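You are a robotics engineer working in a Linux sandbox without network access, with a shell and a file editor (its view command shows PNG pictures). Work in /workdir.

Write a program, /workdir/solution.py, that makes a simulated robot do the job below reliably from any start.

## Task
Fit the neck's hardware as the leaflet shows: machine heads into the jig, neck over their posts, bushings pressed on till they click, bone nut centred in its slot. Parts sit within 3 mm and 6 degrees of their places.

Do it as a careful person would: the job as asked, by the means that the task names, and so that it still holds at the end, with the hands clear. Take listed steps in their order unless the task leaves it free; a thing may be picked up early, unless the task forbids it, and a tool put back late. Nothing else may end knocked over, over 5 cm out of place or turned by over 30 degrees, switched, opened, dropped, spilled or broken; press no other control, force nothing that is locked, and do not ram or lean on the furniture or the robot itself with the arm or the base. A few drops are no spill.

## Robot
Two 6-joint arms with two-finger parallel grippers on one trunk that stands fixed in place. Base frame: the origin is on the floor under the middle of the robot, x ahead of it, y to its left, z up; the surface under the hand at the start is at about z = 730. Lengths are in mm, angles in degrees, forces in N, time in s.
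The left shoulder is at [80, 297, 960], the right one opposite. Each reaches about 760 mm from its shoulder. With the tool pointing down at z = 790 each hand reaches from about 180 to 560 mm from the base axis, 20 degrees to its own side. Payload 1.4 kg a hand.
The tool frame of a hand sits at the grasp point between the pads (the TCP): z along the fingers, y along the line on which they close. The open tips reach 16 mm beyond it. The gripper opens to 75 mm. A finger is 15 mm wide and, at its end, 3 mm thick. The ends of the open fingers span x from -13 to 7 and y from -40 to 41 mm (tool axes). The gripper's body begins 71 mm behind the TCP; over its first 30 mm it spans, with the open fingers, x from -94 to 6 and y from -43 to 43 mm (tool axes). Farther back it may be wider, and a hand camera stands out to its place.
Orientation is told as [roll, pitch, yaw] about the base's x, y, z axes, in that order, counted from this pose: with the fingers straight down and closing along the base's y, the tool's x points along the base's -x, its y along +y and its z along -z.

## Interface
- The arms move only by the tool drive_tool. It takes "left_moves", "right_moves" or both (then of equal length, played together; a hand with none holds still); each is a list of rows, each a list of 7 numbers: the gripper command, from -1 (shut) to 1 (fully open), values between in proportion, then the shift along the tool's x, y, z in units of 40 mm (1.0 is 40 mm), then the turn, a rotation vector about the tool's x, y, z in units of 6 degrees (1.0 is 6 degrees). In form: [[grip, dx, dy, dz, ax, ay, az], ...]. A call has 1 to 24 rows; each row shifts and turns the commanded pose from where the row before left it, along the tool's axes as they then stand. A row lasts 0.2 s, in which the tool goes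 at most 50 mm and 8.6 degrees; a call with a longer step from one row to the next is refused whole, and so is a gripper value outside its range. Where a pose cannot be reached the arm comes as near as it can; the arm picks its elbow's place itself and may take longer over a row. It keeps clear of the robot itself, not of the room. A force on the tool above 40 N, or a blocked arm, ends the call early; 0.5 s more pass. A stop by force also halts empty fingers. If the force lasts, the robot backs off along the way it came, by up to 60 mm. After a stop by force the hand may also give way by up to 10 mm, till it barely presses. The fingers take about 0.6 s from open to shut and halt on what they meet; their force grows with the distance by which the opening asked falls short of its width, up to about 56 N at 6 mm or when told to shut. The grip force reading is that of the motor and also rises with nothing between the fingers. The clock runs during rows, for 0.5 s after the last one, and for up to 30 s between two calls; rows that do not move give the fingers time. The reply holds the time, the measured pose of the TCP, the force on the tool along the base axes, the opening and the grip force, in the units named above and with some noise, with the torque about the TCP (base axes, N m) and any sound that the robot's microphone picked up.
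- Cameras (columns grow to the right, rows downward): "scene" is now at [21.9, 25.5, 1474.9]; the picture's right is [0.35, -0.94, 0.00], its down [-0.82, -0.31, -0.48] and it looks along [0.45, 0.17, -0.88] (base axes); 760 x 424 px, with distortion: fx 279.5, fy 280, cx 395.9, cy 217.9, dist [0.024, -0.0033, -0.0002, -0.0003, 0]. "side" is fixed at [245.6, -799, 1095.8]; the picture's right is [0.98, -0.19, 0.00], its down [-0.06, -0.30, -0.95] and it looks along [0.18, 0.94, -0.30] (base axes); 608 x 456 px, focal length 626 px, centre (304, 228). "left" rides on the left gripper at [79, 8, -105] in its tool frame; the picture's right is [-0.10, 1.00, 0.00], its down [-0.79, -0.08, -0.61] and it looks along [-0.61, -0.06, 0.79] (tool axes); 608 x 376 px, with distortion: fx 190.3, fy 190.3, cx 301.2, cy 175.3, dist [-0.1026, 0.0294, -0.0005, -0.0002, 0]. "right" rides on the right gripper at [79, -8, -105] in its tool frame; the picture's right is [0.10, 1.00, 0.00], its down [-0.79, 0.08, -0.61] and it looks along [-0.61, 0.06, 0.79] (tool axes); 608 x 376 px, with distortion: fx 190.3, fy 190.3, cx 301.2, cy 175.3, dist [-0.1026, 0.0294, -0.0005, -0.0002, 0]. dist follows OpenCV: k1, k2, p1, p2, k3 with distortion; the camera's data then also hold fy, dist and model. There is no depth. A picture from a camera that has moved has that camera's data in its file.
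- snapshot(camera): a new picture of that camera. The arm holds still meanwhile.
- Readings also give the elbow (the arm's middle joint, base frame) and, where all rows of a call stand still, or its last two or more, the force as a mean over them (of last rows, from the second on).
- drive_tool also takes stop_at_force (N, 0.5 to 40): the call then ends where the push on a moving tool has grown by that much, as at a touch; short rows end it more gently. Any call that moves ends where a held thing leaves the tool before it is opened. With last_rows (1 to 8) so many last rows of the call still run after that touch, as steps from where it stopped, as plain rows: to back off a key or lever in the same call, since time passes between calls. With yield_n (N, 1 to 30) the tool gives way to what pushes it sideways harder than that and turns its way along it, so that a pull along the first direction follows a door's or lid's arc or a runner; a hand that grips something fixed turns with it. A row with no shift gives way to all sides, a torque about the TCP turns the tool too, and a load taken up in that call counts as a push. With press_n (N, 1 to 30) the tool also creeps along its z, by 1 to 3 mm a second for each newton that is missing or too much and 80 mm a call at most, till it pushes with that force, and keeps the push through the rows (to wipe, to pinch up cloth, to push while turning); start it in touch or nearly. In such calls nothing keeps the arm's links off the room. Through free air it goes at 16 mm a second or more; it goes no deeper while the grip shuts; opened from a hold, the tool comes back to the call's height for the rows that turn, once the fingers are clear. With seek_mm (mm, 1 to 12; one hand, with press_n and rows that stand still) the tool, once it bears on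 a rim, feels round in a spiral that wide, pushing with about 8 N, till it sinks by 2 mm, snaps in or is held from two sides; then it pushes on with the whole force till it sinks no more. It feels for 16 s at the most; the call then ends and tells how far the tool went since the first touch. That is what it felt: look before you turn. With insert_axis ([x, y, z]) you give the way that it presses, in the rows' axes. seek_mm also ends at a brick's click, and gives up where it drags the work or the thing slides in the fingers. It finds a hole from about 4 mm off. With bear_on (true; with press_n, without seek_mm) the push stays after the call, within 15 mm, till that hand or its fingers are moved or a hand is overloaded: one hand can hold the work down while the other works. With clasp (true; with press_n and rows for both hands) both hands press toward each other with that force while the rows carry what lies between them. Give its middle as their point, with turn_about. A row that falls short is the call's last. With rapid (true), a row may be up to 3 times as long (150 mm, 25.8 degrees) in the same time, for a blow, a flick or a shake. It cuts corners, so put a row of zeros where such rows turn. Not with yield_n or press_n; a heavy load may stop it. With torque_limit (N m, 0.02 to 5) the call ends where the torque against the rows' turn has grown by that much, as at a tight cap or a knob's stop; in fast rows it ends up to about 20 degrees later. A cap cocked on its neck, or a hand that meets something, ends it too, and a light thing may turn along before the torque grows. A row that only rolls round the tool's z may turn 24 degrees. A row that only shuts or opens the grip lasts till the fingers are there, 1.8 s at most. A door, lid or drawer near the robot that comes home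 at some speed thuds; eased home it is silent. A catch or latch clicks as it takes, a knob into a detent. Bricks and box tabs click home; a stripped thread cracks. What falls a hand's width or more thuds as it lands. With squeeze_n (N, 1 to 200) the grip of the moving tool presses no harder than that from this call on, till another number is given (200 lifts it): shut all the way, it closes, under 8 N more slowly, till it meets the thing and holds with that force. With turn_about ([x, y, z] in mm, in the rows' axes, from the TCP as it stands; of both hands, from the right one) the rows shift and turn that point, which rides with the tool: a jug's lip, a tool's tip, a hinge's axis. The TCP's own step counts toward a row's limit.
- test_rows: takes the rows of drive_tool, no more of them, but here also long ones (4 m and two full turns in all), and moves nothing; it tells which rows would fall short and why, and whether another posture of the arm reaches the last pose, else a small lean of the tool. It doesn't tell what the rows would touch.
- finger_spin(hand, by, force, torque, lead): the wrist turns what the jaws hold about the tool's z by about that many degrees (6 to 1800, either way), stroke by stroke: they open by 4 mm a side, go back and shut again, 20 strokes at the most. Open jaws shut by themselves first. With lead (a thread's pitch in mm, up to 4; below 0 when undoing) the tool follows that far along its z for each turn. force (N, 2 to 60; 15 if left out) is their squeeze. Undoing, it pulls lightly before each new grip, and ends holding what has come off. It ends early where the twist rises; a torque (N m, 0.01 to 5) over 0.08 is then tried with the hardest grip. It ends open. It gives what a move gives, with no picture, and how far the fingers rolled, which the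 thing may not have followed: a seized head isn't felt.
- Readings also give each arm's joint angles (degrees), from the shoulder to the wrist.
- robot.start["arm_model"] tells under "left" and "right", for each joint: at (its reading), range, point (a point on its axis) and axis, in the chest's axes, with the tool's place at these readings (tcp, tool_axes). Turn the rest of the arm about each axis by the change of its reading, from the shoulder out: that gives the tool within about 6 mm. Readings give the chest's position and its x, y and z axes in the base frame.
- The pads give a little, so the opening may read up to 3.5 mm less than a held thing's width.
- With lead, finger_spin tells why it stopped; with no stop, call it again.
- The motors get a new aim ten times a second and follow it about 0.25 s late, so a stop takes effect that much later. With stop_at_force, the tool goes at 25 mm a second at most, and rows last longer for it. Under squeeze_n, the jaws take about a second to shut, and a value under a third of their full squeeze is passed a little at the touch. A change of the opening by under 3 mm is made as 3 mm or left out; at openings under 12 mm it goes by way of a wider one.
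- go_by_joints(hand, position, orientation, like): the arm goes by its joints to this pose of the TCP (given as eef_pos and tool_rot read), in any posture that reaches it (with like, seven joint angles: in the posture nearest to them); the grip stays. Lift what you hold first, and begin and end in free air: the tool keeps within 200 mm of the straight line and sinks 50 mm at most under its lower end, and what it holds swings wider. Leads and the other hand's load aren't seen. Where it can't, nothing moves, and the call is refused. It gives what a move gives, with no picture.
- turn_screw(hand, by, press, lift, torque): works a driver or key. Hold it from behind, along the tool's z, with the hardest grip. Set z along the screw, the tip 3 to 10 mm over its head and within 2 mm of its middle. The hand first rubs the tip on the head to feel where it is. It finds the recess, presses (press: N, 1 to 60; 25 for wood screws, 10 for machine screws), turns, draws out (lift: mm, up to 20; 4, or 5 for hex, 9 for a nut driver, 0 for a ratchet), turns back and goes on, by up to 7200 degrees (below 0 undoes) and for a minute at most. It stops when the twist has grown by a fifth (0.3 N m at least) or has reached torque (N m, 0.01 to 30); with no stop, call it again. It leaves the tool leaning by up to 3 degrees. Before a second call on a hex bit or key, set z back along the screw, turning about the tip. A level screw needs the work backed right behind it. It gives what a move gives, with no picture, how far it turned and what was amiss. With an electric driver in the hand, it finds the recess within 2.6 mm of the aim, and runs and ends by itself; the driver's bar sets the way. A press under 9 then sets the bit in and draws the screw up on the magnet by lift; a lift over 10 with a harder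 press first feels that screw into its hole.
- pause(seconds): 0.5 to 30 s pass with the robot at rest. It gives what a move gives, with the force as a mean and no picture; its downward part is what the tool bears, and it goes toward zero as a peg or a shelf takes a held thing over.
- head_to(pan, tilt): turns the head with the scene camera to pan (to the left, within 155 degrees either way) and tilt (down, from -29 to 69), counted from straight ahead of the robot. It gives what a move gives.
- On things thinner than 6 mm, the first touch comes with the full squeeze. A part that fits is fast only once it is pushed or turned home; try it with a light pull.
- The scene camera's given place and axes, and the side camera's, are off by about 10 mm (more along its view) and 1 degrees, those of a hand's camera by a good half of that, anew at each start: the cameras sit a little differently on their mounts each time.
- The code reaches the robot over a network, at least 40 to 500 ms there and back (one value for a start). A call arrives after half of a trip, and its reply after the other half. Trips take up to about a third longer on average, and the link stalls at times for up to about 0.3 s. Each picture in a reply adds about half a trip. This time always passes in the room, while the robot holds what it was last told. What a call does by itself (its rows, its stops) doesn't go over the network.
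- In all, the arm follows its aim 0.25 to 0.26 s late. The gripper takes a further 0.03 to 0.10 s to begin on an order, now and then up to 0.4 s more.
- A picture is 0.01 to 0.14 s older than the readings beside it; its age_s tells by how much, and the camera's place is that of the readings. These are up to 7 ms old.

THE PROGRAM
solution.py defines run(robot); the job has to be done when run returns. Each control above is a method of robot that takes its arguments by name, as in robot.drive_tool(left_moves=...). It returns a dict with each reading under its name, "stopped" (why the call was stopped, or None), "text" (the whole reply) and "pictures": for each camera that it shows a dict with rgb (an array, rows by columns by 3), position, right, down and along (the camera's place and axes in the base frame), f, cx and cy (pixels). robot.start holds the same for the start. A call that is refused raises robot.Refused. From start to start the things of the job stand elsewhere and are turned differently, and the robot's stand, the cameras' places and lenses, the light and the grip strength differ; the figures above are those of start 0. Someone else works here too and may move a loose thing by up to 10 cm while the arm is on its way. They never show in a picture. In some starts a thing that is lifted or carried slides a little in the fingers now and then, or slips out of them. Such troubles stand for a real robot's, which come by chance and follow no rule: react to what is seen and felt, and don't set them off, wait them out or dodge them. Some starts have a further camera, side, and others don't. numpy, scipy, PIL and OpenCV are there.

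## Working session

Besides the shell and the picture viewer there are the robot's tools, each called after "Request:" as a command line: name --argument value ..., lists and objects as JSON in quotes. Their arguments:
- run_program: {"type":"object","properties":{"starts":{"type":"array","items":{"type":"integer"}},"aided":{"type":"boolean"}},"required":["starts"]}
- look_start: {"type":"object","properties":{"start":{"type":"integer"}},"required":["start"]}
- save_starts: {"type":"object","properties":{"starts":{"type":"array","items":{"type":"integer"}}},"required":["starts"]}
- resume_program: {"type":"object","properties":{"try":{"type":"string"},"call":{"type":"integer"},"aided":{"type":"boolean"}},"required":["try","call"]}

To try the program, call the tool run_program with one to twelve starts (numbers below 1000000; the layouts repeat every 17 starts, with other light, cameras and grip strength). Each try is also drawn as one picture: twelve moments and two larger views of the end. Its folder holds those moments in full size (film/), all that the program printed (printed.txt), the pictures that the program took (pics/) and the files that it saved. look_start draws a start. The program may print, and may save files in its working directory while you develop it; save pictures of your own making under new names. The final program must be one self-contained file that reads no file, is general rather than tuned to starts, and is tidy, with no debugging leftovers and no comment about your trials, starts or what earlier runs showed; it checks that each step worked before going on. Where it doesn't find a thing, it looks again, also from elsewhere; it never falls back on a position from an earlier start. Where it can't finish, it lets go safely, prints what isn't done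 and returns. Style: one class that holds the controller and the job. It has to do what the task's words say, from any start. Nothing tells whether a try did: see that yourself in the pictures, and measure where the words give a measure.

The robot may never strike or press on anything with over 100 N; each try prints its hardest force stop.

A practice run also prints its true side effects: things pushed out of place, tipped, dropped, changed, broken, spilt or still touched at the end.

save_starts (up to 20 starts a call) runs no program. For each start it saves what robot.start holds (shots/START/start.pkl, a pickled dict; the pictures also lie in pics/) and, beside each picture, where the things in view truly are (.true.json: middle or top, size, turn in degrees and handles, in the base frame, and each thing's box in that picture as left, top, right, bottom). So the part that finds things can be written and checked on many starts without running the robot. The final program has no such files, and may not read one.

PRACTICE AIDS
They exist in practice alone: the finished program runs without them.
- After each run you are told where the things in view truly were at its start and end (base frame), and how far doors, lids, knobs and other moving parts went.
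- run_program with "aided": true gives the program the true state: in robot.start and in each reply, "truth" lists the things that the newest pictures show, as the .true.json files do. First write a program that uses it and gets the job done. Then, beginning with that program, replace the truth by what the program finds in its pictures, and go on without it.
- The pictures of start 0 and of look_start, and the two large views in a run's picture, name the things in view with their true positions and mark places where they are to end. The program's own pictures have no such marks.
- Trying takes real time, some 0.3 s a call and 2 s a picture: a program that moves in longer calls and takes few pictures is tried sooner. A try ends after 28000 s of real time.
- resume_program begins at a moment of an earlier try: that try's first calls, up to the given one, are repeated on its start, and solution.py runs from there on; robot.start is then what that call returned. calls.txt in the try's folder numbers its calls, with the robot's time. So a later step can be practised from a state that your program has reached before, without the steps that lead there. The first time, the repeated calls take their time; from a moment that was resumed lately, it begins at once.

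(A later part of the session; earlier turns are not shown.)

Request:
run_program --starts '[94,95,96,97,98,99,100,101,102,103,104,105]'

```text
start 94: the program ran to its end; ended at 1025 s after 525 calls; force stops 0; side effects: none; picture: runs/036_start94/film.png
truly, at the start (base frame, mm): maple guitar neck middle [276.0, 97.0, 765.0], turned -90.0 degrees; treble machine head middle [370.0, 27.0, 757.0], turned -86.0 degrees; treble machine head middle [370.0, -24.0, 757.0], turned -95.0 degrees; treble machine head middle [370.0, -79.0, 757.0], turned -88.0 degrees; bass machine head middle [375.0, -135.0, 757.0], turned 138.0 degrees; bass machine head middle [280.0, -285.0, 753.0], turned 172.0 degrees; bass machine head middle [357.0, -235.0, 757.0], turned -74.0 degrees; bone string nut middle [373.0, 220.0, 752.0], turned -90.0 degrees; brass bushing middle [352.0, 162.0, 752.0], turned 90.0 degrees; brass bushing middle [352.0, 122.0, 752.0], turned 90.0 degrees; brass bushing middle [352.0, 82.0, 752.0], turned 90.0 degrees; brass bushing middle [394.0, 162.0, 752.0], turned 90.0 degrees; brass bushing middle [394.0, 122.0, 752.0], turned 90.0 degrees; brass bushing middle [394.0, 82.0, 752.0], turned 90.0 degrees; green job board middle [394.0, 100.0, 741.0], turned -90.0 degrees; headstock jig middle [490.0, 106.0, 758.0], turned -90.0 degrees
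truly, at the end (base frame, mm): maple guitar neck middle [490.0, 98.0, 777.0], turned -90.0 degrees; treble machine head middle [454.0, -145.0, 772.0], turned -90.0 degrees; treble machine head middle [454.0, -182.0, 772.0], turned -89.0 degrees; treble machine head middle [454.0, -108.0, 772.0], turned -89.0 degrees; bass machine head middle [528.0, -182.0, 772.0], turned -90.0 degrees; bass machine head middle [528.0, -144.0, 772.0], turned -90.0 degrees; bass machine head middle [527.0, -108.0, 772.0], turned -91.0 degrees; bone string nut middle [490.0, -50.0, 789.0], turned -90.0 degrees; brass bushing middle [470.0, -142.0, 778.0], turned 42.0 degrees; brass bushing middle [470.0, -105.0, 778.0], turned 57.0 degrees; brass bushing middle [512.0, -142.0, 778.0], turned 61.0 degrees; brass bushing middle [470.0, -179.0, 778.0], turned 43.0 degrees; brass bushing middle [512.0, -179.0, 778.0], turned 60.0 degrees; brass bushing middle [512.0, -105.0, 778.0], turned 74.0 degrees; yellow power plug middle [493.0, -449.0, 736.0], turned 92.0 degrees; white power plug middle [532.0, -414.0, 736.0], turned 91.0 degrees

start 95: the program ran to its end; ended at 1118 s after 517 calls; force stops 0; side effects: none; picture: runs/036_start95/film.png
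truly, at the start (base frame, mm): maple guitar neck middle [326.0, 147.0, 765.0], turned -90.0 degrees; treble machine head middle [420.0, 77.0, 757.0], turned -86.0 degrees; treble machine head middle [420.0, 26.0, 757.0], turned -95.0 degrees; treble machine head middle [420.0, -29.0, 757.0], turned -88.0 degrees; bass machine head middle [420.0, -80.0, 757.0], turned -86.0 degrees; bass machine head middle [420.0, -135.0, 757.0], turned -95.0 degrees; bass machine head middle [377.0, -218.0, 757.0], turned 83.0 degrees; bone string nut middle [423.0, 270.0, 752.0], turned -90.0 degrees; brass bushing middle [402.0, 212.0, 752.0], turned 90.0 degrees; brass bushing middle [402.0, 172.0, 752.0], turned 90.0 degrees; brass bushing middle [402.0, 132.0, 752.0], turned 90.0 degrees; brass bushing middle [444.0, 212.0, 752.0], turned 90.0 degrees; brass bushing middle [444.0, 172.0, 752.0], turned 90.0 degrees; brass bushing middle [444.0, 132.0, 752.0], turned 90.0 degrees; green job board middle [444.0, 150.0, 741.0], turned -90.0 degrees; headstock jig middle [540.0, 156.0, 758.0], turned -90.0 degrees
truly, at the end (base frame, mm): maple guitar neck middle [540.0, 148.0, 777.0], turned -90.0 degrees; treble machine head middle [504.0, -95.0, 772.0], turned -88.0 degrees; treble machine head middle [504.0, -132.0, 772.0], turned -90.0 degrees; treble machine head middle [503.0, -58.0, 772.0], turned -90.0 degrees; bass machine head middle [578.0, -58.0, 772.0], turned -90.0 degrees; bass machine head middle [578.0, -95.0, 772.0], turned -90.0 degrees; bass machine head middle [578.0, -132.0, 772.0], turned -90.0 degrees; bone string nut middle [541.0, 0.0, 789.0], turned -90.0 degrees; brass bushing middle [520.0, -55.0, 778.0], turned 51.0 degrees; brass bushing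 middle [520.0, -92.0, 778.0], turned 42.0 degrees; brass bushing middle [562.0, -92.0, 778.0], turned 60.0 degrees; brass bushing middle [520.0, -129.0, 778.0], turned 34.0 degrees; brass bushing middle [562.0, -55.0, 778.0], turned 57.0 degrees; brass bushing middle [562.0, -129.0, 778.0], turned 60.0 degrees; yellow power plug middle [543.0, -399.0, 736.0], turned 92.0 degrees; white power plug middle [582.0, -364.0, 736.0], turned 91.0 degrees

start 96: the program ran to its end; ended at 1332 s after 559 calls; force stops 0; side effects: none; picture: runs/036_start96/film.png
truly, at the start (base frame, mm): maple guitar neck middle [326.0, 97.0, 765.0], turned -90.0 degrees; treble machine head middle [435.0, 45.0, 757.0], turned 80.0 degrees; treble machine head middle [420.0, -24.0, 757.0], turned -95.0 degrees; treble machine head middle [408.0, -75.0, 757.0], turned 86.0 degrees; bass machine head middle [420.0, -130.0, 757.0], turned -86.0 degrees; bass machine head middle [420.0, -186.0, 757.0], turned -95.0 degrees; bass machine head middle [336.0, -268.0, 757.0], turned 104.0 degrees; bone string nut middle [423.0, 220.0, 752.0], turned -90.0 degrees; brass bushing middle [402.0, 162.0, 752.0], turned 90.0 degrees; brass bushing middle [402.0, 122.0, 752.0], turned 90.0 degrees; brass bushing middle [402.0, 82.0, 752.0], turned 90.0 degrees; brass bushing middle [444.0, 162.0, 752.0], turned 90.0 degrees; brass bushing middle [444.0, 122.0, 752.0], turned 90.0 degrees; brass bushing middle [444.0, 82.0, 752.0], turned 90.0 degrees; green job board middle [444.0, 100.0, 741.0], turned -90.0 degrees; headstock jig middle [540.0, 106.0, 758.0], turned -90.0 degrees
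truly, at the end (base frame, mm): maple guitar neck middle [541.0, 97.0, 777.0], turned -90.0 degrees; treble machine head middle [504.0, -146.0, 772.0], turned -89.0 degrees; treble machine head middle [504.0, -108.0, 772.0], turned -90.0 degrees; treble machine head middle [504.0, -183.0, 772.0], turned -89.0 degrees; bass machine head middle [578.0, -108.0, 772.0], turned -90.0 degrees; bass machine head middle [578.0, -145.0, 772.0], turned -89.0 degrees; bass machine head middle [578.0, -182.0, 772.0], turned -90.0 degrees; bone string nut middle [541.0, -51.0, 789.0], turned -90.0 degrees; brass bushing middle [520.0, -106.0, 778.0], turned 60.0 degrees; brass bushing middle [520.0, -143.0, 778.0], turned 61.0 degrees; brass bushing middle [562.0, -143.0, 778.0], turned 62.0 degrees; brass bushing middle [520.0, -180.0, 778.0], turned 39.0 degrees; brass bushing middle [562.0, -180.0, 778.0], turned 60.0 degrees; brass bushing middle [562.0, -106.0, 778.0], turned 62.0 degrees; yellow power plug middle [543.0, -449.0, 736.0], turned 92.0 degrees; white power plug middle [582.0, -414.0, 736.0], turned 91.0 degrees

start 97: the program ran to its end; ended at 1063 s after 513 calls; force stops 0; side effects: none; picture: runs/036_start97/film.png
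truly, at the start (base frame, mm): maple guitar neck middle [276.0, 247.0, 765.0], turned -90.0 degrees; treble machine head middle [370.0, 177.0, 757.0], turned -86.0 degrees; treble machine head middle [370.0, 126.0, 757.0], turned -95.0 degrees; treble machine head middle [401.0, 35.0, 757.0], turned -144.0 degrees; bass machine head middle [388.0, -39.0, 757.0], turned -123.0 degrees; bass machine head middle [381.0, -141.0, 752.0], turned -176.0 degrees; bass machine head middle [285.0, -96.0, 757.0], turned -90.0 degrees; bone string nut middle [373.0, 370.0, 752.0], turned -90.0 degrees; brass bushing middle [352.0, 312.0, 752.0], turned 90.0 degrees; brass bushing middle [352.0, 272.0, 752.0], turned 90.0 degrees; brass bushing middle [352.0, 232.0, 752.0], turned 90.0 degrees; brass bushing middle [394.0, 312.0, 752.0], turned 90.0 degrees; brass bushing middle [394.0, 272.0, 752.0], turned 90.0 degrees; brass bushing middle [394.0, 232.0, 752.0], turned 90.0 degrees; green job board middle [394.0, 250.0, 741.0], turned -90.0 degrees; headstock jig middle [490.0, 256.0, 758.0], turned -90.0 degrees
truly, at the end (base frame, mm): maple guitar neck middle [488.0, 247.0, 777.0], turned -90.0 degrees; treble machine head middle [453.0, 41.0, 772.0], turned -90.0 degrees; treble machine head middle [453.0, 4.0, 772.0], turned -90.0 degrees; treble machine head middle [453.0, -33.0, 772.0], turned -90.0 degrees; bass machine head middle [527.0, 4.0, 772.0], turned -90.0 degrees; bass machine head middle [527.0, -33.0, 772.0], turned -90.0 degrees; bass machine head middle [527.0, 41.0, 772.0], turned -90.0 degrees; bone string nut middle [489.0, 98.0, 789.0], turned -89.0 degrees; brass bushing middle [469.0, -31.0, 778.0], turned 45.0 degrees; brass bushing middle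 [469.0, 6.0, 778.0], turned 60.0 degrees; brass bushing middle [511.0, 7.0, 778.0], turned 83.0 degrees; brass bushing middle [469.0, 43.0, 778.0], turned 60.0 degrees; brass bushing middle [511.0, -30.0, 778.0], turned 45.0 degrees; brass bushing middle [511.0, 44.0, 778.0], turned 66.0 degrees; green job board middle [394.0, 250.0, 741.0], turned -90.0 degrees; yellow power plug middle [493.0, -299.0, 736.0], turned 92.0 degrees

start 98: the program ran to its end; ended at 1108 s after 527 calls; force stops 0; side effects: none; picture: runs/036_start98/film.png
truly, at the start (base frame, mm): maple guitar neck middle [376.0, 97.0, 765.0], turned -90.0 degrees; treble machine head middle [470.0, 27.0, 757.0], turned -86.0 degrees; treble machine head middle [470.0, -24.0, 757.0], turned -95.0 degrees; treble machine head middle [470.0, -79.0, 757.0], turned -88.0 degrees; bass machine head middle [470.0, -130.0, 757.0], turned -86.0 degrees; bass machine head middle [473.0, -196.0, 757.0], turned -128.0 degrees; bass machine head middle [394.0, -270.0, 757.0], turned 144.0 degrees; bone string nut middle [473.0, 220.0, 752.0], turned -90.0 degrees; brass bushing middle [452.0, 162.0, 752.0], turned 90.0 degrees; brass bushing middle [452.0, 122.0, 752.0], turned 90.0 degrees; brass bushing middle [452.0, 82.0, 752.0], turned 90.0 degrees; brass bushing middle [494.0, 162.0, 752.0], turned 90.0 degrees; brass bushing middle [494.0, 122.0, 752.0], turned 90.0 degrees; brass bushing middle [494.0, 82.0, 752.0], turned 90.0 degrees; green job board middle [494.0, 100.0, 741.0], turned -90.0 degrees; headstock jig middle [590.0, 106.0, 758.0], turned -90.0 degrees
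truly, at the end (base frame, mm): maple guitar neck middle [590.0, 97.0, 777.0], turned -90.0 degrees; treble machine head middle [553.0, -109.0, 772.0], turned -90.0 degrees; treble machine head middle [554.0, -182.0, 772.0], turned -90.0 degrees; treble machine head middle [554.0, -146.0, 772.0], turned -89.0 degrees; bass machine head middle [627.0, -108.0, 772.0], turned -90.0 degrees; bass machine head middle [628.0, -145.0, 772.0], turned -90.0 degrees; bass machine head middle [628.0, -182.0, 772.0], turned -91.0 degrees; bone string nut middle [590.0, -51.0, 789.0], turned -90.0 degrees; brass bushing middle [570.0, -106.0, 778.0], turned 39.0 degrees; brass bushing middle [570.0, -143.0, 778.0], turned 61.0 degrees; brass bushing middle [612.0, -180.0, 778.0], turned 61.0 degrees; brass bushing middle [570.0, -180.0, 778.0], turned 23.0 degrees; brass bushing middle [612.0, -106.0, 778.0], turned 62.0 degrees; brass bushing middle [612.0, -143.0, 778.0], turned 53.0 degrees; yellow power plug middle [593.0, -449.0, 736.0], turned 92.0 degrees; white power plug middle [632.0, -414.0, 736.0], turned 91.0 degrees
truly, parts that move: mailer right inner wall turns from 90 (shut) to 0 (open) degrees: -0 at the start, -0 to -0 on the way, -0 at the end; mailer right front ear turns from 90 (shut) to 0 (open) degrees: -0 at the start, -0 to -0 on the way, -0 at the end

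start 99: the program ran to its end; ended at 1103 s after 546 calls; force stops 0; side effects: none; picture: runs/036_start99/film.png
truly, at the start (base frame, mm): maple guitar neck middle [376.0, 97.0, 765.0], turned -90.0 degrees; treble machine head middle [470.0, 27.0, 757.0], turned -86.0 degrees; treble machine head middle [470.0, -24.0, 757.0], turned -95.0 degrees; treble machine head middle [470.0, -79.0, 757.0], turned -88.0 degrees; bass machine head middle [470.0, -130.0, 757.0], turned -86.0 degrees; bass machine head middle [474.0, -225.0, 757.0], turned -95.0 degrees; bass machine head middle [382.0, -285.0, 753.0], turned 150.0 degrees; bone string nut middle [473.0, 220.0, 752.0], turned -90.0 degrees; brass bushing middle [452.0, 162.0, 752.0], turned 90.0 degrees; brass bushing middle [452.0, 122.0, 752.0], turned 90.0 degrees; brass bushing middle [452.0, 82.0, 752.0], turned 90.0 degrees; brass bushing middle [494.0, 162.0, 752.0], turned 90.0 degrees; brass bushing middle [494.0, 122.0, 752.0], turned 90.0 degrees; brass bushing middle [494.0, 82.0, 752.0], turned 90.0 degrees; green job board middle [494.0, 100.0, 741.0], turned -90.0 degrees; headstock jig middle [590.0, 106.0, 758.0], turned -90.0 degrees
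truly, at the end (base frame, mm): maple guitar neck middle [590.0, 98.0, 777.0], turned -90.0 degrees; treble machine head middle [554.0, -145.0, 772.0], turned -90.0 degrees; treble machine head middle [554.0, -182.0, 772.0], turned -90.0 degrees; treble machine head middle [554.0, -108.0, 772.0], turned -90.0 degrees; bass machine head middle [628.0, -107.0, 772.0], turned -90.0 degrees; bass machine head middle [628.0, -144.0, 772.0], turned -90.0 degrees; bass machine head middle [628.0, -181.0, 772.0], turned -90.0 degrees; bone string nut middle [592.0, -50.0, 789.0], turned -90.0 degrees; brass bushing middle [570.0, -142.0, 778.0], turned 37.0 degrees; brass bushing middle [570.0, -105.0, 778.0], turned 60.0 degrees; brass bushing middle [612.0, -105.0, 778.0], turned 62.0 degrees; brass bushing middle [570.0, -179.0, 778.0], turned 37.0 degrees; brass bushing middle [612.0, -179.0, 778.0], turned 63.0 degrees; brass bushing middle [612.0, -142.0, 778.0], turned 65.0 degrees; yellow power plug middle [593.0, -449.0, 736.0], turned 92.0 degrees; white power plug middle [632.0, -414.0, 736.0], turned 91.0 degrees

start 100: the program ran to its end; ended at 998 s after 430 calls; force stops 0; side effects: none; picture: runs/036_start100/film.png
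truly, at the start (base frame, mm): maple guitar neck middle [426.0, 247.0, 765.0], turned -90.0 degrees; treble machine head middle [520.0, 177.0, 757.0], turned -86.0 degrees; treble machine head middle [520.0, 126.0, 757.0], turned -95.0 degrees; treble machine head middle [520.0, 71.0, 757.0], turned -88.0 degrees; bass machine head middle [520.0, 20.0, 757.0], turned -86.0 degrees; bass machine head middle [537.0, -75.0, 757.0], turned -84.0 degrees; bass machine head middle [440.0, -115.0, 757.0], turned -131.0 degrees; bone string nut middle [523.0, 370.0, 752.0], turned -90.0 degrees; brass bushing middle [502.0, 312.0, 752.0], turned 90.0 degrees; brass bushing middle [502.0, 272.0, 752.0], turned 90.0 degrees; brass bushing middle [502.0, 232.0, 752.0], turned 90.0 degrees; brass bushing middle [544.0, 312.0, 752.0], turned 90.0 degrees; brass bushing middle [544.0, 272.0, 752.0], turned 90.0 degrees; brass bushing middle [544.0, 232.0, 752.0], turned 90.0 degrees; green job board middle [544.0, 250.0, 741.0], turned -90.0 degrees; headstock jig middle [640.0, 256.0, 758.0], turned -90.0 degrees
truly, at the end (base frame, mm): maple guitar neck middle [615.0, 247.0, 777.0], turned -94.0 degrees; treble machine head middle [560.0, 8.0, 772.0], turned -94.0 degrees; treble machine head middle [562.0, 45.0, 772.0], turned -94.0 degrees; treble machine head middle [557.0, -29.0, 772.0], turned -94.0 degrees; bass machine head middle [631.0, -34.0, 772.0], turned -94.0 degrees; bass machine head middle [636.0, 39.0, 772.0], turned -94.0 degrees; bass machine head middle [633.0, 3.0, 772.0], turned -94.0 degrees; bone string nut middle [523.0, 370.0, 752.0], turned -90.0 degrees; brass bushing middle [502.0, 312.0, 752.0], turned 90.0 degrees; brass bushing middle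 [502.0, 272.0, 752.0], turned 90.0 degrees; brass bushing middle [502.0, 232.0, 752.0], turned 90.0 degrees; brass bushing middle [544.0, 312.0, 752.0], turned 90.0 degrees; brass bushing middle [544.0, 272.0, 752.0], turned 90.0 degrees; brass bushing middle [544.0, 232.0, 752.0], turned 90.0 degrees; green job board middle [544.0, 250.0, 741.0], turned -90.0 degrees; headstock jig middle [614.0, 256.0, 758.0], turned -94.0 degrees
Giving up: a bushing is not where it was
Not done: a bushing is not fitted.
Not done: a bushing is not fitted.
Not done: a bushing is not fitted.
Not done: a bushing is not fitted.
Not done: a bushing is not fitted.
Not done: a bushing is not fitted.
Not done: a nut is not fitted.

start 101: the program ran to its end; ended at 1242 s after 599 calls; force stops 0; side effects: none; picture: runs/036_start101/film.png
truly, at the start (base frame, mm): maple guitar neck middle [376.0, 47.0, 765.0], turned -90.0 degrees; treble machine head middle [470.0, -23.0, 757.0], turned -86.0 degrees; treble machine head middle [470.0, -74.0, 757.0], turned -95.0 degrees; treble machine head middle [458.0, -272.0, 757.0], turned -97.0 degrees; bass machine head middle [470.0, -180.0, 757.0], turned -86.0 degrees; bass machine head middle [366.0, -321.0, 757.0], turned 134.0 degrees; bass machine head middle [467.0, -329.0, 752.0], turned 3.0 degrees; bone string nut middle [473.0, 170.0, 752.0], turned -90.0 degrees; brass bushing middle [452.0, 112.0, 752.0], turned 90.0 degrees; brass bushing middle [452.0, 72.0, 752.0], turned 90.0 degrees; brass bushing middle [452.0, 32.0, 752.0], turned 90.0 degrees; brass bushing middle [494.0, 112.0, 752.0], turned 90.0 degrees; brass bushing middle [494.0, 72.0, 752.0], turned 90.0 degrees; brass bushing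 middle [494.0, 32.0, 752.0], turned 90.0 degrees; green job board middle [494.0, 50.0, 741.0], turned -90.0 degrees; headstock jig middle [590.0, 56.0, 758.0], turned -90.0 degrees
truly, at the end (base frame, mm): maple guitar neck middle [590.0, 47.0, 777.0], turned -90.0 degrees; treble machine head middle [553.0, -158.0, 772.0], turned -90.0 degrees; treble machine head middle [553.0, -195.0, 772.0], turned -91.0 degrees; treble machine head middle [553.0, -232.0, 772.0], turned -90.0 degrees; bass machine head middle [628.0, -158.0, 772.0], turned -90.0 degrees; bass machine head middle [628.0, -232.0, 772.0], turned -90.0 degrees; bass machine head middle [627.0, -196.0, 772.0], turned -91.0 degrees; bone string nut middle [473.0, 170.0, 752.0], turned -90.0 degrees; brass bushing middle [570.0, -193.0, 778.0], turned 61.0 degrees; brass bushing middle [570.0, -156.0, 778.0], turned 60.0 degrees; brass bushing middle [612.0, -156.0, 778.0], turned 61.0 degrees; brass bushing middle [398.0, -14.0, 744.0], turned -158.0 degrees; brass bushing middle [612.0, -193.0, 778.0], turned 59.0 degrees; brass bushing middle [612.0, -230.0, 778.0], turned 59.0 degrees; yellow power plug middle [593.0, -499.0, 736.0], turned 92.0 degrees; white power plug middle [632.0, -464.0, 736.0], turned 91.0 degrees
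Giving up: a bushing is not where it was
Not done: a bushing is not fitted.
Not done: a nut is not fitted.

start 102: the program ran to its end; ended at 977 s after 477 calls; force stops 0; side effects: none; picture: runs/036_start102/film.png
truly, at the start (base frame, mm): maple guitar neck middle [276.0, 147.0, 765.0], turned -90.0 degrees; treble machine head middle [370.0, 77.0, 757.0], turned -86.0 degrees; treble machine head middle [370.0, 26.0, 757.0], turned -95.0 degrees; treble machine head middle [302.0, -215.0, 757.0], turned -4.0 degrees; bass machine head middle [370.0, -80.0, 757.0], turned -86.0 degrees; bass machine head middle [363.0, -249.0, 750.0], turned 171.0 degrees; bass machine head middle [370.0, -187.0, 757.0], turned -88.0 degrees; bone string nut middle [373.0, 270.0, 752.0], turned -90.0 degrees; brass bushing middle [352.0, 212.0, 752.0], turned 90.0 degrees; brass bushing middle [352.0, 172.0, 752.0], turned 90.0 degrees; brass bushing middle [352.0, 132.0, 752.0], turned 90.0 degrees; brass bushing middle [394.0, 212.0, 752.0], turned 90.0 degrees; brass bushing middle [394.0, 172.0, 752.0], turned 90.0 degrees; brass bushing middle [394.0, 132.0, 752.0], turned 90.0 degrees; green job board middle [394.0, 150.0, 741.0], turned -90.0 degrees; headstock jig middle [490.0, 156.0, 758.0], turned -90.0 degrees
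truly, at the end (base frame, mm): maple guitar neck middle [490.0, 147.0, 777.0], turned -90.0 degrees; treble machine head middle [454.0, -58.0, 772.0], turned -90.0 degrees; treble machine head middle [454.0, -95.0, 772.0], turned -90.0 degrees; treble machine head middle [454.0, -132.0, 772.0], turned -90.0 degrees; bass machine head middle [528.0, -95.0, 772.0], turned -90.0 degrees; bass machine head middle [528.0, -132.0, 772.0], turned -90.0 degrees; bass machine head middle [528.0, -58.0, 772.0], turned -89.0 degrees; bone string nut middle [491.0, -1.0, 789.0], turned -90.0 degrees; brass bushing middle [470.0, -93.0, 778.0], turned 50.0 degrees; brass bushing middle [470.0, -56.0, 778.0], turned 54.0 degrees; brass bushing middle [512.0, -93.0, 778.0], turned 38.0 degrees; brass bushing middle [470.0, -130.0, 778.0], turned 50.0 degrees; brass bushing middle [512.0, -56.0, 778.0], turned 66.0 degrees; brass bushing middle [512.0, -130.0, 778.0], turned 39.0 degrees; yellow power plug middle [493.0, -399.0, 736.0], turned 92.0 degrees; white power plug middle [532.0, -364.0, 736.0], turned 91.0 degrees

start 103: the program ran to its end; ended at 1172 s after 590 calls; force stops 0; side effects: none; picture: runs/036_start103/film.png
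truly, at the start (base frame, mm): maple guitar neck middle [376.0, 147.0, 765.0], turned -90.0 degrees; treble machine head middle [487.0, 79.0, 757.0], turned -60.0 degrees; treble machine head middle [470.0, 26.0, 757.0], turned -95.0 degrees; treble machine head middle [470.0, -29.0, 757.0], turned -88.0 degrees; bass machine head middle [470.0, -80.0, 757.0], turned -86.0 degrees; bass machine head middle [470.0, -135.0, 757.0], turned -95.0 degrees; bass machine head middle [388.0, -233.0, 753.0], turned 150.0 degrees; bone string nut middle [473.0, 270.0, 752.0], turned -90.0 degrees; brass bushing middle [452.0, 212.0, 752.0], turned 90.0 degrees; brass bushing middle [452.0, 172.0, 752.0], turned 90.0 degrees; brass bushing middle [452.0, 132.0, 752.0], turned 90.0 degrees; brass bushing middle [494.0, 212.0, 752.0], turned 90.0 degrees; brass bushing middle [494.0, 172.0, 752.0], turned 90.0 degrees; brass bushing middle [494.0, 132.0, 752.0], turned 90.0 degrees; green job board middle [494.0, 150.0, 741.0], turned -90.0 degrees; headstock jig middle [590.0, 156.0, 758.0], turned -90.0 degrees
truly, at the end (base frame, mm): maple guitar neck middle [583.0, 146.0, 777.0], turned -91.0 degrees; treble machine head middle [540.0, -132.0, 772.0], turned -91.0 degrees; treble machine head middle [541.0, -95.0, 772.0], turned -91.0 degrees; treble machine head middle [542.0, -58.0, 772.0], turned -91.0 degrees; bass machine head middle [615.0, -97.0, 772.0], turned -91.0 degrees; bass machine head middle [615.0, -60.0, 772.0], turned -91.0 degrees; bass machine head middle [614.0, -134.0, 772.0], turned -91.0 degrees; bone string nut middle [580.0, -2.0, 789.0], turned -91.0 degrees; brass bushing middle [556.0, -130.0, 778.0], turned 37.0 degrees; brass bushing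 middle [558.0, -56.0, 778.0], turned 85.0 degrees; brass bushing middle [598.0, -131.0, 778.0], turned 57.0 degrees; brass bushing middle [557.0, -93.0, 778.0], turned 35.0 degrees; brass bushing middle [600.0, -57.0, 778.0], turned 81.0 degrees; brass bushing middle [599.0, -94.0, 778.0], turned 55.0 degrees; yellow power plug middle [593.0, -399.0, 736.0], turned 92.0 degrees; white power plug middle [632.0, -364.0, 736.0], turned 91.0 degrees
truly, parts that move: mailer right front ear turns from 90 (shut) to 0 (open) degrees: -0 at the start, -0 to -0 on the way, -0 at the end

start 104: the program ran to its end; ended at 1214 s after 559 calls; force stops 0; side effects: none; picture: runs/036_start104/film.png
truly, at the start (base frame, mm): maple guitar neck middle [376.0, 147.0, 765.0], turned -90.0 degrees; treble machine head middle [470.0, 77.0, 757.0], turned -86.0 degrees; treble machine head middle [470.0, 26.0, 757.0], turned -95.0 degrees; treble machine head middle [470.0, -29.0, 757.0], turned -88.0 degrees; bass machine head middle [470.0, -80.0, 757.0], turned -86.0 degrees; bass machine head middle [476.0, -172.0, 757.0], turned -81.0 degrees; bass machine head middle [380.0, -220.0, 757.0], turned 105.0 degrees; bone string nut middle [473.0, 270.0, 752.0], turned -90.0 degrees; brass bushing middle [452.0, 212.0, 752.0], turned 90.0 degrees; brass bushing middle [452.0, 172.0, 752.0], turned 90.0 degrees; brass bushing middle [452.0, 132.0, 752.0], turned 90.0 degrees; brass bushing middle [494.0, 212.0, 752.0], turned 90.0 degrees; brass bushing middle [494.0, 172.0, 752.0], turned 90.0 degrees; brass bushing middle [494.0, 132.0, 752.0], turned 90.0 degrees; green job board middle [494.0, 150.0, 741.0], turned -90.0 degrees; headstock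 jig middle [590.0, 156.0, 758.0], turned -90.0 degrees
truly, at the end (base frame, mm): maple guitar neck middle [591.0, 147.0, 777.0], turned -90.0 degrees; treble machine head middle [554.0, -58.0, 772.0], turned -90.0 degrees; treble machine head middle [554.0, -132.0, 772.0], turned -90.0 degrees; treble machine head middle [554.0, -96.0, 772.0], turned -90.0 degrees; bass machine head middle [628.0, -58.0, 772.0], turned -91.0 degrees; bass machine head middle [628.0, -95.0, 772.0], turned -90.0 degrees; bass machine head middle [628.0, -132.0, 772.0], turned -90.0 degrees; bone string nut middle [591.0, -1.0, 789.0], turned -90.0 degrees; brass bushing middle [570.0, -130.0, 778.0], turned 37.0 degrees; brass bushing middle [570.0, -56.0, 778.0], turned 50.0 degrees; brass bushing middle [612.0, -93.0, 778.0], turned 62.0 degrees; brass bushing middle [570.0, -93.0, 778.0], turned 52.0 degrees; brass bushing middle [612.0, -56.0, 778.0], turned 56.0 degrees; brass bushing middle [612.0, -130.0, 778.0], turned 53.0 degrees; yellow power plug middle [593.0, -399.0, 736.0], turned 92.0 degrees; white power plug middle [632.0, -364.0, 736.0], turned 91.0 degrees

start 105: the program ran to its end; ended at 1348 s after 578 calls; force stops 0; side effects: none; picture: runs/036_start105/film.png
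truly, at the start (base frame, mm): maple guitar neck middle [376.0, 197.0, 765.0], turned -90.0 degrees; treble machine head middle [470.0, 127.0, 757.0], turned -86.0 degrees; treble machine head middle [470.0, 76.0, 757.0], turned -95.0 degrees; treble machine head middle [489.0, -23.0, 757.0], turned 127.0 degrees; bass machine head middle [397.0, -163.0, 757.0], turned -9.0 degrees; bass machine head middle [482.0, -108.0, 757.0], turned 173.0 degrees; bass machine head middle [458.0, -187.0, 748.0], turned -86.0 degrees; bone string nut middle [473.0, 320.0, 752.0], turned -90.0 degrees; brass bushing middle [452.0, 262.0, 752.0], turned 90.0 degrees; brass bushing middle [452.0, 222.0, 752.0], turned 90.0 degrees; brass bushing middle [452.0, 182.0, 752.0], turned 90.0 degrees; brass bushing middle [494.0, 262.0, 752.0], turned 90.0 degrees; brass bushing middle [494.0, 222.0, 752.0], turned 90.0 degrees; brass bushing middle [494.0, 182.0, 752.0], turned 90.0 degrees; green job board middle [494.0, 200.0, 741.0], turned -90.0 degrees; headstock jig middle [590.0, 206.0, 758.0], turned -90.0 degrees
truly, at the end (base frame, mm): maple guitar neck middle [565.0, 192.0, 777.0], turned -94.0 degrees; treble machine head middle [511.0, -47.0, 772.0], turned -93.0 degrees; treble machine head middle [514.0, -10.0, 772.0], turned -94.0 degrees; treble machine head middle [509.0, -84.0, 772.0], turned -93.0 degrees; bass machine head middle [583.0, -89.0, 772.0], turned -93.0 degrees; bass machine head middle [585.0, -52.0, 772.0], turned -93.0 degrees; bass machine head middle [588.0, -15.0, 772.0], turned -94.0 degrees; bone string nut middle [555.0, 44.0, 789.0], turned -94.0 degrees; brass bushing middle [525.0, -83.0, 778.0], turned 33.0 degrees; brass bushing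 middle [527.0, -46.0, 778.0], turned 76.0 degrees; brass bushing middle [569.0, -49.0, 778.0], turned 44.0 degrees; brass bushing middle [530.0, -9.0, 778.0], turned 56.0 degrees; brass bushing middle [567.0, -86.0, 778.0], turned 46.0 degrees; brass bushing middle [572.0, -12.0, 778.0], turned 81.0 degrees; yellow power plug middle [593.0, -349.0, 736.0], turned 92.0 degrees; green job board middle [494.0, 200.0, 741.0], turned -90.0 degrees
```

```bash
cd /workdir; ls runs/036_start100 runs/036_start100/pics | head -20; ls runs/036_start100/pics | wc -l; tail -n 130 runs/036_start100/calls.txt | cut -c1-150; cat dev/dbg.py
```

```text
runs/036_start100:
calls.txt
film
film.png
pics
printed.txt
solution.py

runs/036_start100/pics:
000_left.json
000_left.png
000_right.json
000_right.png
000_scene.json
000_scene.png
000_side.json
000_side.png
007_scene.json
007_scene.png
011_right.json
234
301 658.7 s snapshot
302 659.4 s snapshot
303 661.4 s drive_tool
304 662.7 s drive_tool
305 663.0 s snapshot
306 663.7 s snapshot
307 668.5 s drive_tool
308 670.1 s drive_tool
309 672.8 s drive_tool
310 673.1 s snapshot
311 674.4 s pause
312 675.2 s snapshot
313 679.8 s test_rows
314 685.0 s drive_tool
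315 690.7 s drive_tool
316 692.6 s drive_tool
317 692.9 s snapshot
318 694.2 s pause
319 698.7 s drive_tool
320 698.9 s snapshot
321 701.9 s test_rows
322 707.5 s drive_tool
323 707.8 s snapshot
324 709.1 s pause
325 714.5 s test_rows
326 719.5 s drive_tool
327 719.7 s snapshot
328 721.0 s pause
329 724.9 s drive_tool
330 725.1 s snapshot
331 728.2 s test_rows
332 733.8 s drive_tool
333 734.0 s snapshot
334 735.4 s pause
335 740.9 s test_rows
336 745.9 s drive_tool
337 746.2 s snapshot
338 747.5 s pause
339 751.4 s drive_tool
340 751.6 s snapshot
341 754.8 s test_rows
342 760.4 s drive_tool
343 760.6 s snapshot
344 762.0 s pause
345 767.5 s test_rows
346 772.5 s drive_tool
347 772.7 s snapshot
348 776.8 s drive_tool
349 777.0 s snapshot
350 780.0 s test_rows
351 785.7 s drive_tool
352 785.9 s snapshot
353 787.2 s pause
354 792.5 s test_rows
355 797.5 s drive_tool
356 797.8 s snapshot
357 799.1 s pause
358 803.1 s drive_tool
359 803.3 s snapshot
360 806.5 s test_rows
361 812.1 s drive_tool
362 812.3 s snapshot
363 813.7 s pause
364 819.5 s test_rows
365 824.5 s drive_tool
366 824.8 s snapshot
367 826.1 s pause
368 829.9 s drive_tool
369 830.1 s snapshot
370 833.2 s test_rows
371 838.8 s drive_tool
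372 839.0 s snapshot
373 840.4 s pause
374 845.7 s test_rows
375 850.7 s drive_tool
376 850.9 s snapshot
377 854.9 s drive_tool
378 855.1 s snapshot
379 858.0 s test_rows
380 863.6 s drive_tool
381 863.9 s snapshot
382 865.2 s pause
383 871.0 s test_rows
384 876.0 s drive_tool
385 876.2 s snapshot
386 877.6 s pause
387 881.6 s drive_tool
388 881.8 s snapshot
389 883.2 s pause
390 886.0 s test_rows
391 891.6 s drive_tool
392 891.8 s snapshot
393 893.4 s pause
394 898.9 s test_rows
395 903.9 s drive_tool
396 904.1 s snapshot
397 905.5 s pause
398 909.3 s drive_tool
399 909.5 s snapshot
400 912.6 s test_rows
401 918.2 s drive_tool
402 918.4 s snapshot
403 919.7 s pause
404 925.2 s test_rows
405 930.2 s drive_tool
406 930.4 s snapshot
407 931.8 s pause
408 935.5 s drive_tool
409 935.7 s snapshot
410 938.7 s test_rows
411 944.3 s drive_tool
412 944.5 s snapshot
413 945.9 s pause
414 952.4 s test_rows
415 957.4 s drive_tool
416 957.6 s snapshot
417 959.0 s pause
418 962.9 s drive_tool
419 963.1 s snapshot
420 966.3 s test_rows
421 971.9 s drive_tool
422 972.1 s snapshot
423 973.5 s pause
424 979.8 s test_rows
425 984.8 s drive_tool
426 985.0 s snapshot
427 986.3 s pause
428 990.0 s drive_tool
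429 990.3 s snapshot
430 997.9 s drive_tool
import pickle,time,os,traceback
np.set_printoptions(suppress=True,linewidth=220,precision=2)
LOG=open('log.txt','w')
def P(*a): print(*a,file=LOG,flush=True)
def six(v): return np.r_[v[:3],v[3:]/DEG].round(2)
def desc(t): return f"[{t[0,3]:.1f} {t[1,3]:.1f} {t[2,3]:.1f} y{yaw_of(t):.1f} l{lean_of(t):.1f}]"
def tdesc(t): return f"[{t[0,3]:.1f} {t[1,3]:.1f} {t[2,3]:.1f} y{wrap(yaw_of(t)+180):.0f} t{np.arcsin(t[2,0]*-1)/DEG:.0f}]"
CONST={k:globals()[k] for k in('HEAD','BUSHING','NUT','NECK','TREBLE','BASS')}
CONST.update({'S%d'%i:s for i,(f,s) in enumerate(HEAD_SEATS)})
CONST.update(NS=NUT_IN_SLOT,BF=BUSHING.forms[0],NF=NUT.forms[0],KF=NECK.forms[0],JF=jig_shape(),OF=board_shape())
class Pk(pickle.Pickler):
    def persistent_id(s,o):
        if isinstance(o,(SimpleNamespace,np.ndarray)):
            for k,v in CONST.items():
                if v is o: return k
class Up(pickle.Unpickler):
    def persistent_load(s,k): return CONST[k]
def save(o,f): Pk(open(f,'wb')).dump(o)
def load(f): return Up(open(f,'rb')).load()
def nm(n): return n.name[:4].replace('mach','treb' if n.form is TREBLE else 'bass')+str(n.number)
class Counted:
    def __init__(s,robot,job): s._r,s._j=robot,job;s.start=robot.start;s.Refused=robot.Refused
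    def __getattr__(s,k):
        def f(**a):
            s._j.calls+=1;t=time.time();r=getattr(s._r,k)(**a);s._j.spent[k]=s._j.spent.get(k,0)+np.array([1,time.time()-t])
            if r.get('truth') and k=='snapshot': s._j.truth=r['truth']
            return r
        return f
class Dev(Job):
    def __init__(s,robot):
        s.n=0;s.truth=robot.start.get('truth');s.calls=0;s.spent={};s.setup(robot);super().__init__(s.robot);s.jig.form=CONST['JF'];s.board.form=CONST['OF']
    def setup(s,robot): s.t0=time.process_time();os.makedirs('im',exist_ok=True);s.cur=None;s.robot=Counted(robot,s)
    def snap(s): return dict({k:v for k,v in vars(s).items() if k not in('robot','cur','t0','trouble')},reply=dict(s.reply,pictures=None,truth=None))
    def flush(s):
        if s.cur is not None: cv2.imwrite(f'im/{s.cur.n:03d}.jpg',s.cur.draw[...,::-1],[1,88])
    def view(s,camera,lens=None):
        s.flush();v=super().view(camera,lens);v.n=s.n;s.n+=1;v.draw=cv2.resize(v.lens['rgb'],None,fx=2,fy=2,interpolation=cv2.INTER_CUBIC);s.cur=v
        P(f'VIEW {v.n} {camera.name} t={s.reply["time_s"]} call={s.calls} cpu={time.process_time()-s.t0:.0f}',tdesc(s.place(camera.parent)))
        save(dict(lens=v.lens,cam=camera.number,state=s.snap()),f'im/{v.n:03d}.pkl')
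        return v
    def match(s,view,nodes,*a,**k):
        r=super().match(view,nodes,*a,**k)
        if r.lesson is not None:
            s.last=r.pixels,r.hits
            P('    match',*[nm(n) for n in nodes],r.share.round(2),r.length.round(0),'surp %.1f'%r.surprise,six(r.lesson[2][:6]))
        else: P('    match',*[nm(n) for n in nodes],'unseen')
        s.lessons=getattr(view,'lessons',[])+[r];view.lessons=s.lessons
        return r
    def learn(s,*a):
        for r in getattr(s.cur,'lessons',[]):
            if r.lesson is not None and r.lesson[0] is a[0]:
                for u,h in zip(r.pixels,r.hits): cv2.circle(s.cur.draw,(int((u[0]*2+.5)*8),int((u[1]*2+.5)*8)),7,(255,0,0) if h>.5 else (0,0,255),-1,cv2.LINE_AA,3)
        s.lessons=None;super().learn(*a)
    def snap(s): return dict({k:v for k,v in vars(s).items() if k not in('robot','cur','t0','trouble','lessons','last')},reply=dict(s.reply,pictures=None,truth=None))
    def take(s,reply):
        super().take(reply)
        x=[l for l in reply['text'].split('\n') if l and not l.startswith(('left_','right_','time_s','chest','head pan','left joints','right joints','stops so far'))]
        if x or reply['stopped']: P('   !!',reply['stopped'],x)
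    def versus(s,p):
        if not s.truth: return ''
        key={'machine head':'machine','bushing':'bushing','nut':'nut','neck':'neck','jig':'jig'}[p.name]
        mid={'machine':[16,2 if p.form is TREBLE else -2,18.5],'bushing':[0,0,5],'nut':[0,0,5],'neck':[0,240.2,12.5],'jig':[0,249.2,19]}[key]
        c=carry(s.place(p),mid);b=[t for t in s.truth if 'board' in t['name']]
        if b: s.bc=b[0]['centre'][:2]
        if hasattr(s,'bc'): c=carry(flat(*s.bc,739)@invert(s.place(s.board)),c)
        T=sorted([t for t in s.truth if key in t['name']],key=lambda t:np.linalg.norm(t['centre']-c))
        return f"err {(c-T[0]['centre']).round(1)} true {T[0]['name'][:4]} {T[0]['centre']} y{T[0]['yaw']} l{T[0]['tilt']}" if T else 'not shown'
    def track(s,view,*things,**k):
        r=super().track(view,*things,**k)
        if len(things)==1 and things[0] is not s.board: P('     ',nm(things[0]),r,desc(s.between(s.board,things[0])[0]),s.versus(things[0]))
        elif s.neck.parent in s.hands or s.watcher: P('      neck',desc(s.between(s.jig,s.neck)[0]),s.versus(s.neck))
        return r
    def choose(s,view,part,*a,**k):
        r=super().choose(view,part,*a,**k);P('   choose',nm(part),r,desc(part.local),s.versus(part) if r else '');return r
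    def follow(s,hand,path,*a,**k):
        super().follow(hand,path,*a,**k);P('    moved',len(path),'short',((path[-1]-hand.q)/DEG).round(2),gap(s.true_tool(hand,path[-1])[0],s.place(hand))[:3].round(1),'F',s.reply[hand.name+'_contact_force'])
    def command(s,hand,path,rapid=False):
        q=hand.q;r=super().command(hand,path,rapid)
        if len(path)==3: print(*((path[0]-path[1])/DEG).round(2)[3:],*((hand.q-q)/DEG).round(2)[3:],*(q/DEG).round()[3:],hand.name,file=open('kicks.txt','a'))
        return r
    def trim(s,hand,goal,point,tol):
        c=s.calls;r=super().trim(hand,goal,point,tol);ch=s.steer(hand,goal,point)*[0,0,0,1,1,1]
        P(f'    trim {r:.1f} ->',(s.point_jacobian(hand,point)[:2]@ch).round(2),'yaw %.2f'%(ch[5]/DEG),s.calls-c,'kicks',(hand.kick[:,3:]/DEG).ravel().round(1));return r
    def plan(s,part,base,seat,*a,**k):
        t=time.process_time();r=super().plan(part,base,seat,*a,**k)
        P('PLAN',nm(part),desc(s.place(part)),r[0].name,'from',tdesc(s.place(part)@r[1]),'to',nm(r[2]),tdesc(s.place(r[2])@r[3]@r[1]),'cpu %.1f'%(time.process_time()-t));return r
    def mark(s,tag):
        P(f'MARK {tag} call={s.calls} t={s.reply["time_s"]}');save(dict(state=s.snap()),f'im/c{s.calls}.pkl')
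    def carry_on(s,part,base,seat,*a,**k):
        s.mark('carry');r=super().carry_on(part,base,seat,*a,**k);P('CARRIED',nm(part),r);return r
    def logged(s,f):
        try: return f()
        except RuntimeError as e:
            P('TROUBLE',e,'call',s.calls,'view',s.n-1);s.mark('trouble');s.troubles=getattr(s,'troubles',0)+1
            if s.troubles>=globals().get('MAXTROUBLE',99): raise KeyError('too much trouble: %s'%e)
            raise
    def persist(s,step): super().persist(lambda:s.logged(step))
    def find_lost(s): s.logged(super().find_lost)
    def empty_hands(s): s.logged(super().empty_hands)
    def draw_jig_near(s):
        s.mark('draw');r=super().draw_jig_near();P('DRAWN',r,desc(s.jig.local),s.versus(s.jig));return r
    def nut_is_centred(s,hand):
        a=s.nut.local[:3,3].round(1);r=super().nut_is_centred(hand);T=s.truth or [];true=np.nan
        b=[t['centre'][:2] for t in T if 'bushing' in t['name']]
        if len(b)==6:
            n,k=([t['centre'][:2] for t in T if key in t['name']][0] for key in('nut','neck'))
            m=np.mean(b,0);w=np.array(k)-m;w/=np.linalg.norm(w);true=(np.array(n)-m)@[w[1],-w[0]]
        P('GAUGE',r,a,s.nut.local[:3,3].round(1),'true %.1f'%true);return r
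    def set_down(s,hand,part): P('SETDOWN',nm(part));super().set_down(hand,part)
    def survey(s):
        super().survey()
        for p in s.things[1:]: P('FOUND',nm(p),desc(p.local),s.versus(p))
    def search(s,parts,near=None):
        s.searches=getattr(s,'searches',0)+1
        if s.searches>globals().get('MAXSEARCH',3): raise KeyError('too many searches')
        P('SEARCH',near);super().search(parts,near)
    def press(s,b):
        s.mark('press');r=super().press(b);P('PRESSED',nm(b),s.versus(b));return r
    def push(s,hand,point,force):
        a=s.place(hand);super().push(hand,point,force);P('   push',force,(hand.q/DEG).round(),tdesc(a),'moved',six(gap(s.place(hand)@pose(point),a@pose(point))),'click',s.click_heard)
    def release(s,hand,part,base):
        P('   release',nm(part),'on',nm(base),desc(s.between(base,part)[0]),'w',s.opening(hand));super().release(hand,part,base)
    def set_fingers(s,hand,o):
        super().set_fingers(hand,o);P('    fingers',o,'->',s.opening(hand))
    def attach(s,node,parent):
        super().attach(node,parent)
        if parent is not None and parent.errors is not None: P('   in hand',nm(node),carry(node.local,carry(node.kind.grips[0,0],node.kind.pad))-node.kind.pad)
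def run(robot):
    if 'RESUME' in globals():
        j=Dev.__new__(Dev);vars(j).update(load('/workdir/runs/'+RESUME)['state']);j.setup(robot);j.spent={}
    else: j=Dev(robot)
    try: script(j)
    except (KeyError,RuntimeError) as e: P('GAVE UP',traceback.format_exc()[-900:]);print('gave up',e)
    except Exception: P('CRASH',traceback.format_exc());print(traceback.format_exc()[-300:])
    j.flush();j.mark('end');P('cpu',time.process_time()-j.t0,j.spent)
```

View /workdir/runs/036_start100/film.png

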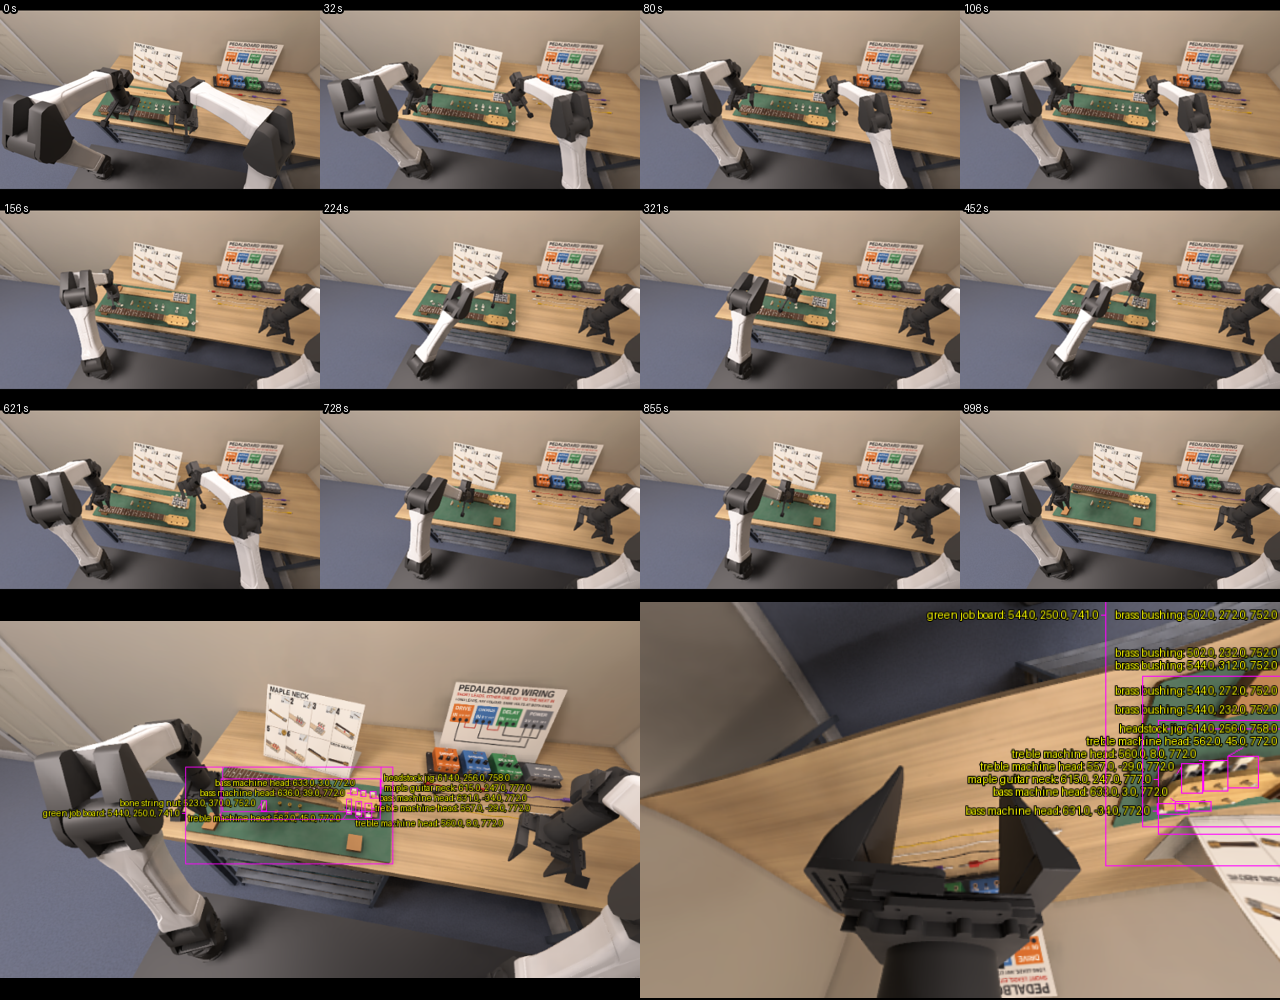

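```bash
cd /workdir && ls runs/036_start100/pics | grep png | tail -n 45 | tr '\n' ' '; echo; ls runs/036_start101/pics | grep png | tail -n 70 | tr '\n' ' '; cat mont.py; cat dev/y2.py dev/off.py; cat crop.py
```

```text
339_left.png 340_right.png 342_left.png 344_right.png 347_left.png 348_right.png 351_left.png 352_right.png 356_left.png 358_right.png 364_left.png 367_left.png 370_left.png 374_left.png 377_left.png 381_left.png 385_left.png 388_left.png 391_left.png 396_left.png 398_left.png 401_left.png 405_left.png 408_left.png 412_left.png 416_left.png 419_left.png 422_left.png 426_left.png 429_left.png 432_left.png 436_left.png 439_left.png 443_left.png 448_left.png 451_left.png 454_left.png 458_left.png 461_left.png 464_left.png 469_left.png 472_left.png 475_left.png 479_left.png 482_left.png 
360_right.png 370_right.png 372_right.png 377_right.png 379_right.png 381_right.png 386_right.png 395_right.png 397_right.png 406_right.png 409_right.png 416_right.png 419_right.png 422_right.png 429_right.png 438_right.png 440_right.png 450_right.png 453_right.png 459_right.png 466_right.png 475_left.png 482_right.png 485_right.png 491_right.png 493_right.png 496_right.png 504_right.png 511_right.png 514_right.png 523_left.png 525_left.png 529_left.png 533_left.png 536_left.png 540_left.png 542_left.png 554_right.png 557_right.png 560_right.png 563_right.png 565_right.png 568_right.png 571_right.png 573_right.png 576_right.png 580_right.png 583_right.png 587_right.png 591_right.png 594_right.png 598_right.png 600_right.png 603_right.png 606_right.png 609_right.png 613_right.png 617_right.png 620_right.png 623_right.png 627_right.png 630_right.png 632_right.png 635_right.png 638_right.png 641_right.png 644_right.png 647_right.png 651_right.png 653_right.png import sys
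from PIL import Image, ImageDraw
def mont(files,out,cols=2,scale=1.0,crop=None):
    ims=[]
    for f in files:
        im=Image.open(f).convert('RGB')
        if crop: im=im.crop(crop)
        im=im.resize((int(im.width*scale),int(im.height*scale)),Image.LANCZOS)
        ImageDraw.Draw(im).text((3,3),f.split('/')[-1],fill=(255,0,0))
        ims.append(im)
    w=max(i.width for i in ims);h=max(i.height for i in ims)
    M=Image.new('RGB',(w*cols,h*((len(ims)+cols-1)//cols)))
    for k,i in enumerate(ims): M.paste(i,(k%cols*w,k//cols*h))
    M.save(out)
if __name__=='__main__':
    a=sys.argv
    crop=None if a[4]=='-' else tuple(map(int,a[4].split(',')))
    mont(a[5:],a[1],int(a[2]),float(a[3]),crop)
MAXSEARCH=6
MAXTROUBLE=6
def script(j):
    j.work();j.finish();P('FINISHED')
import sys,pickle,json,glob,os
os.makedirs('/tmp/off',exist_ok=True)
sys.path.insert(0,'/workdir');import mk;src=mk.source(True)
os.chdir('/tmp/off');exec(src)
class Fake:
    class Refused(Exception): pass
    def __init__(s,start): s.start=start
def from_start(k):
    st=pickle.load(open(f'/workdir/shots/{k}/start.pkl','rb'));j=Dev(Fake(st));j.truth=json.load(open(f'/workdir/shots/{k}/pics/000_scene.true.json'))['things'];return j
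def from_view(f):
    d=load('/workdir/runs/'+f);j=Dev.__new__(Dev);vars(j).update(d['state']);j.setup(Fake({}))
    if 'lens' not in d: return j,None
    v=j.view(j.nodes[d['cam']],d['lens']);return j,v
import sys,pickle,cv2,numpy as np
# crop.py out cols scale x0,y0,x1,y1 pkl...
class U(pickle.Unpickler):
    def persistent_load(s,k): return k
a=sys.argv;x0,y0,x1,y1=map(int,a[4].split(','));k=float(a[3]);cols=int(a[2]);ims=[]
for f in a[5:]:
    im=U(open(f,'rb')).load()['lens']['rgb'][y0:y1,x0:x1,::-1]
    im=cv2.resize(im,None,fx=k,fy=k,interpolation=cv2.INTER_CUBIC);cv2.putText(im,f.split('/')[1][:12]+' '+f[-7:-4],(3,12),0,.45,(0,0,255));ims.append(im)
while len(ims)%cols: ims.append(ims[0]*0)
cv2.imwrite(a[1],np.vstack([np.hstack(ims[i:i+cols]) for i in range(0,len(ims),cols)]))
```

```bash
cd /workdir && p=runs/036_start100/pics; python mont.py v/a.png 2 1.2 - $p/364_left.png $p/367_left.png $p/370_left.png $p/374_left.png $p/377_left.png $p/381_left.png; p=runs/036_start101/pics; python mont.py v/b.png 2 1.2 - $p/557_right.png $p/560_right.png $p/563_right.png $p/565_right.png $p/568_right.png $p/571_right.png $p/576_right.png $p/580_right.png
```

```text
(no output)
```

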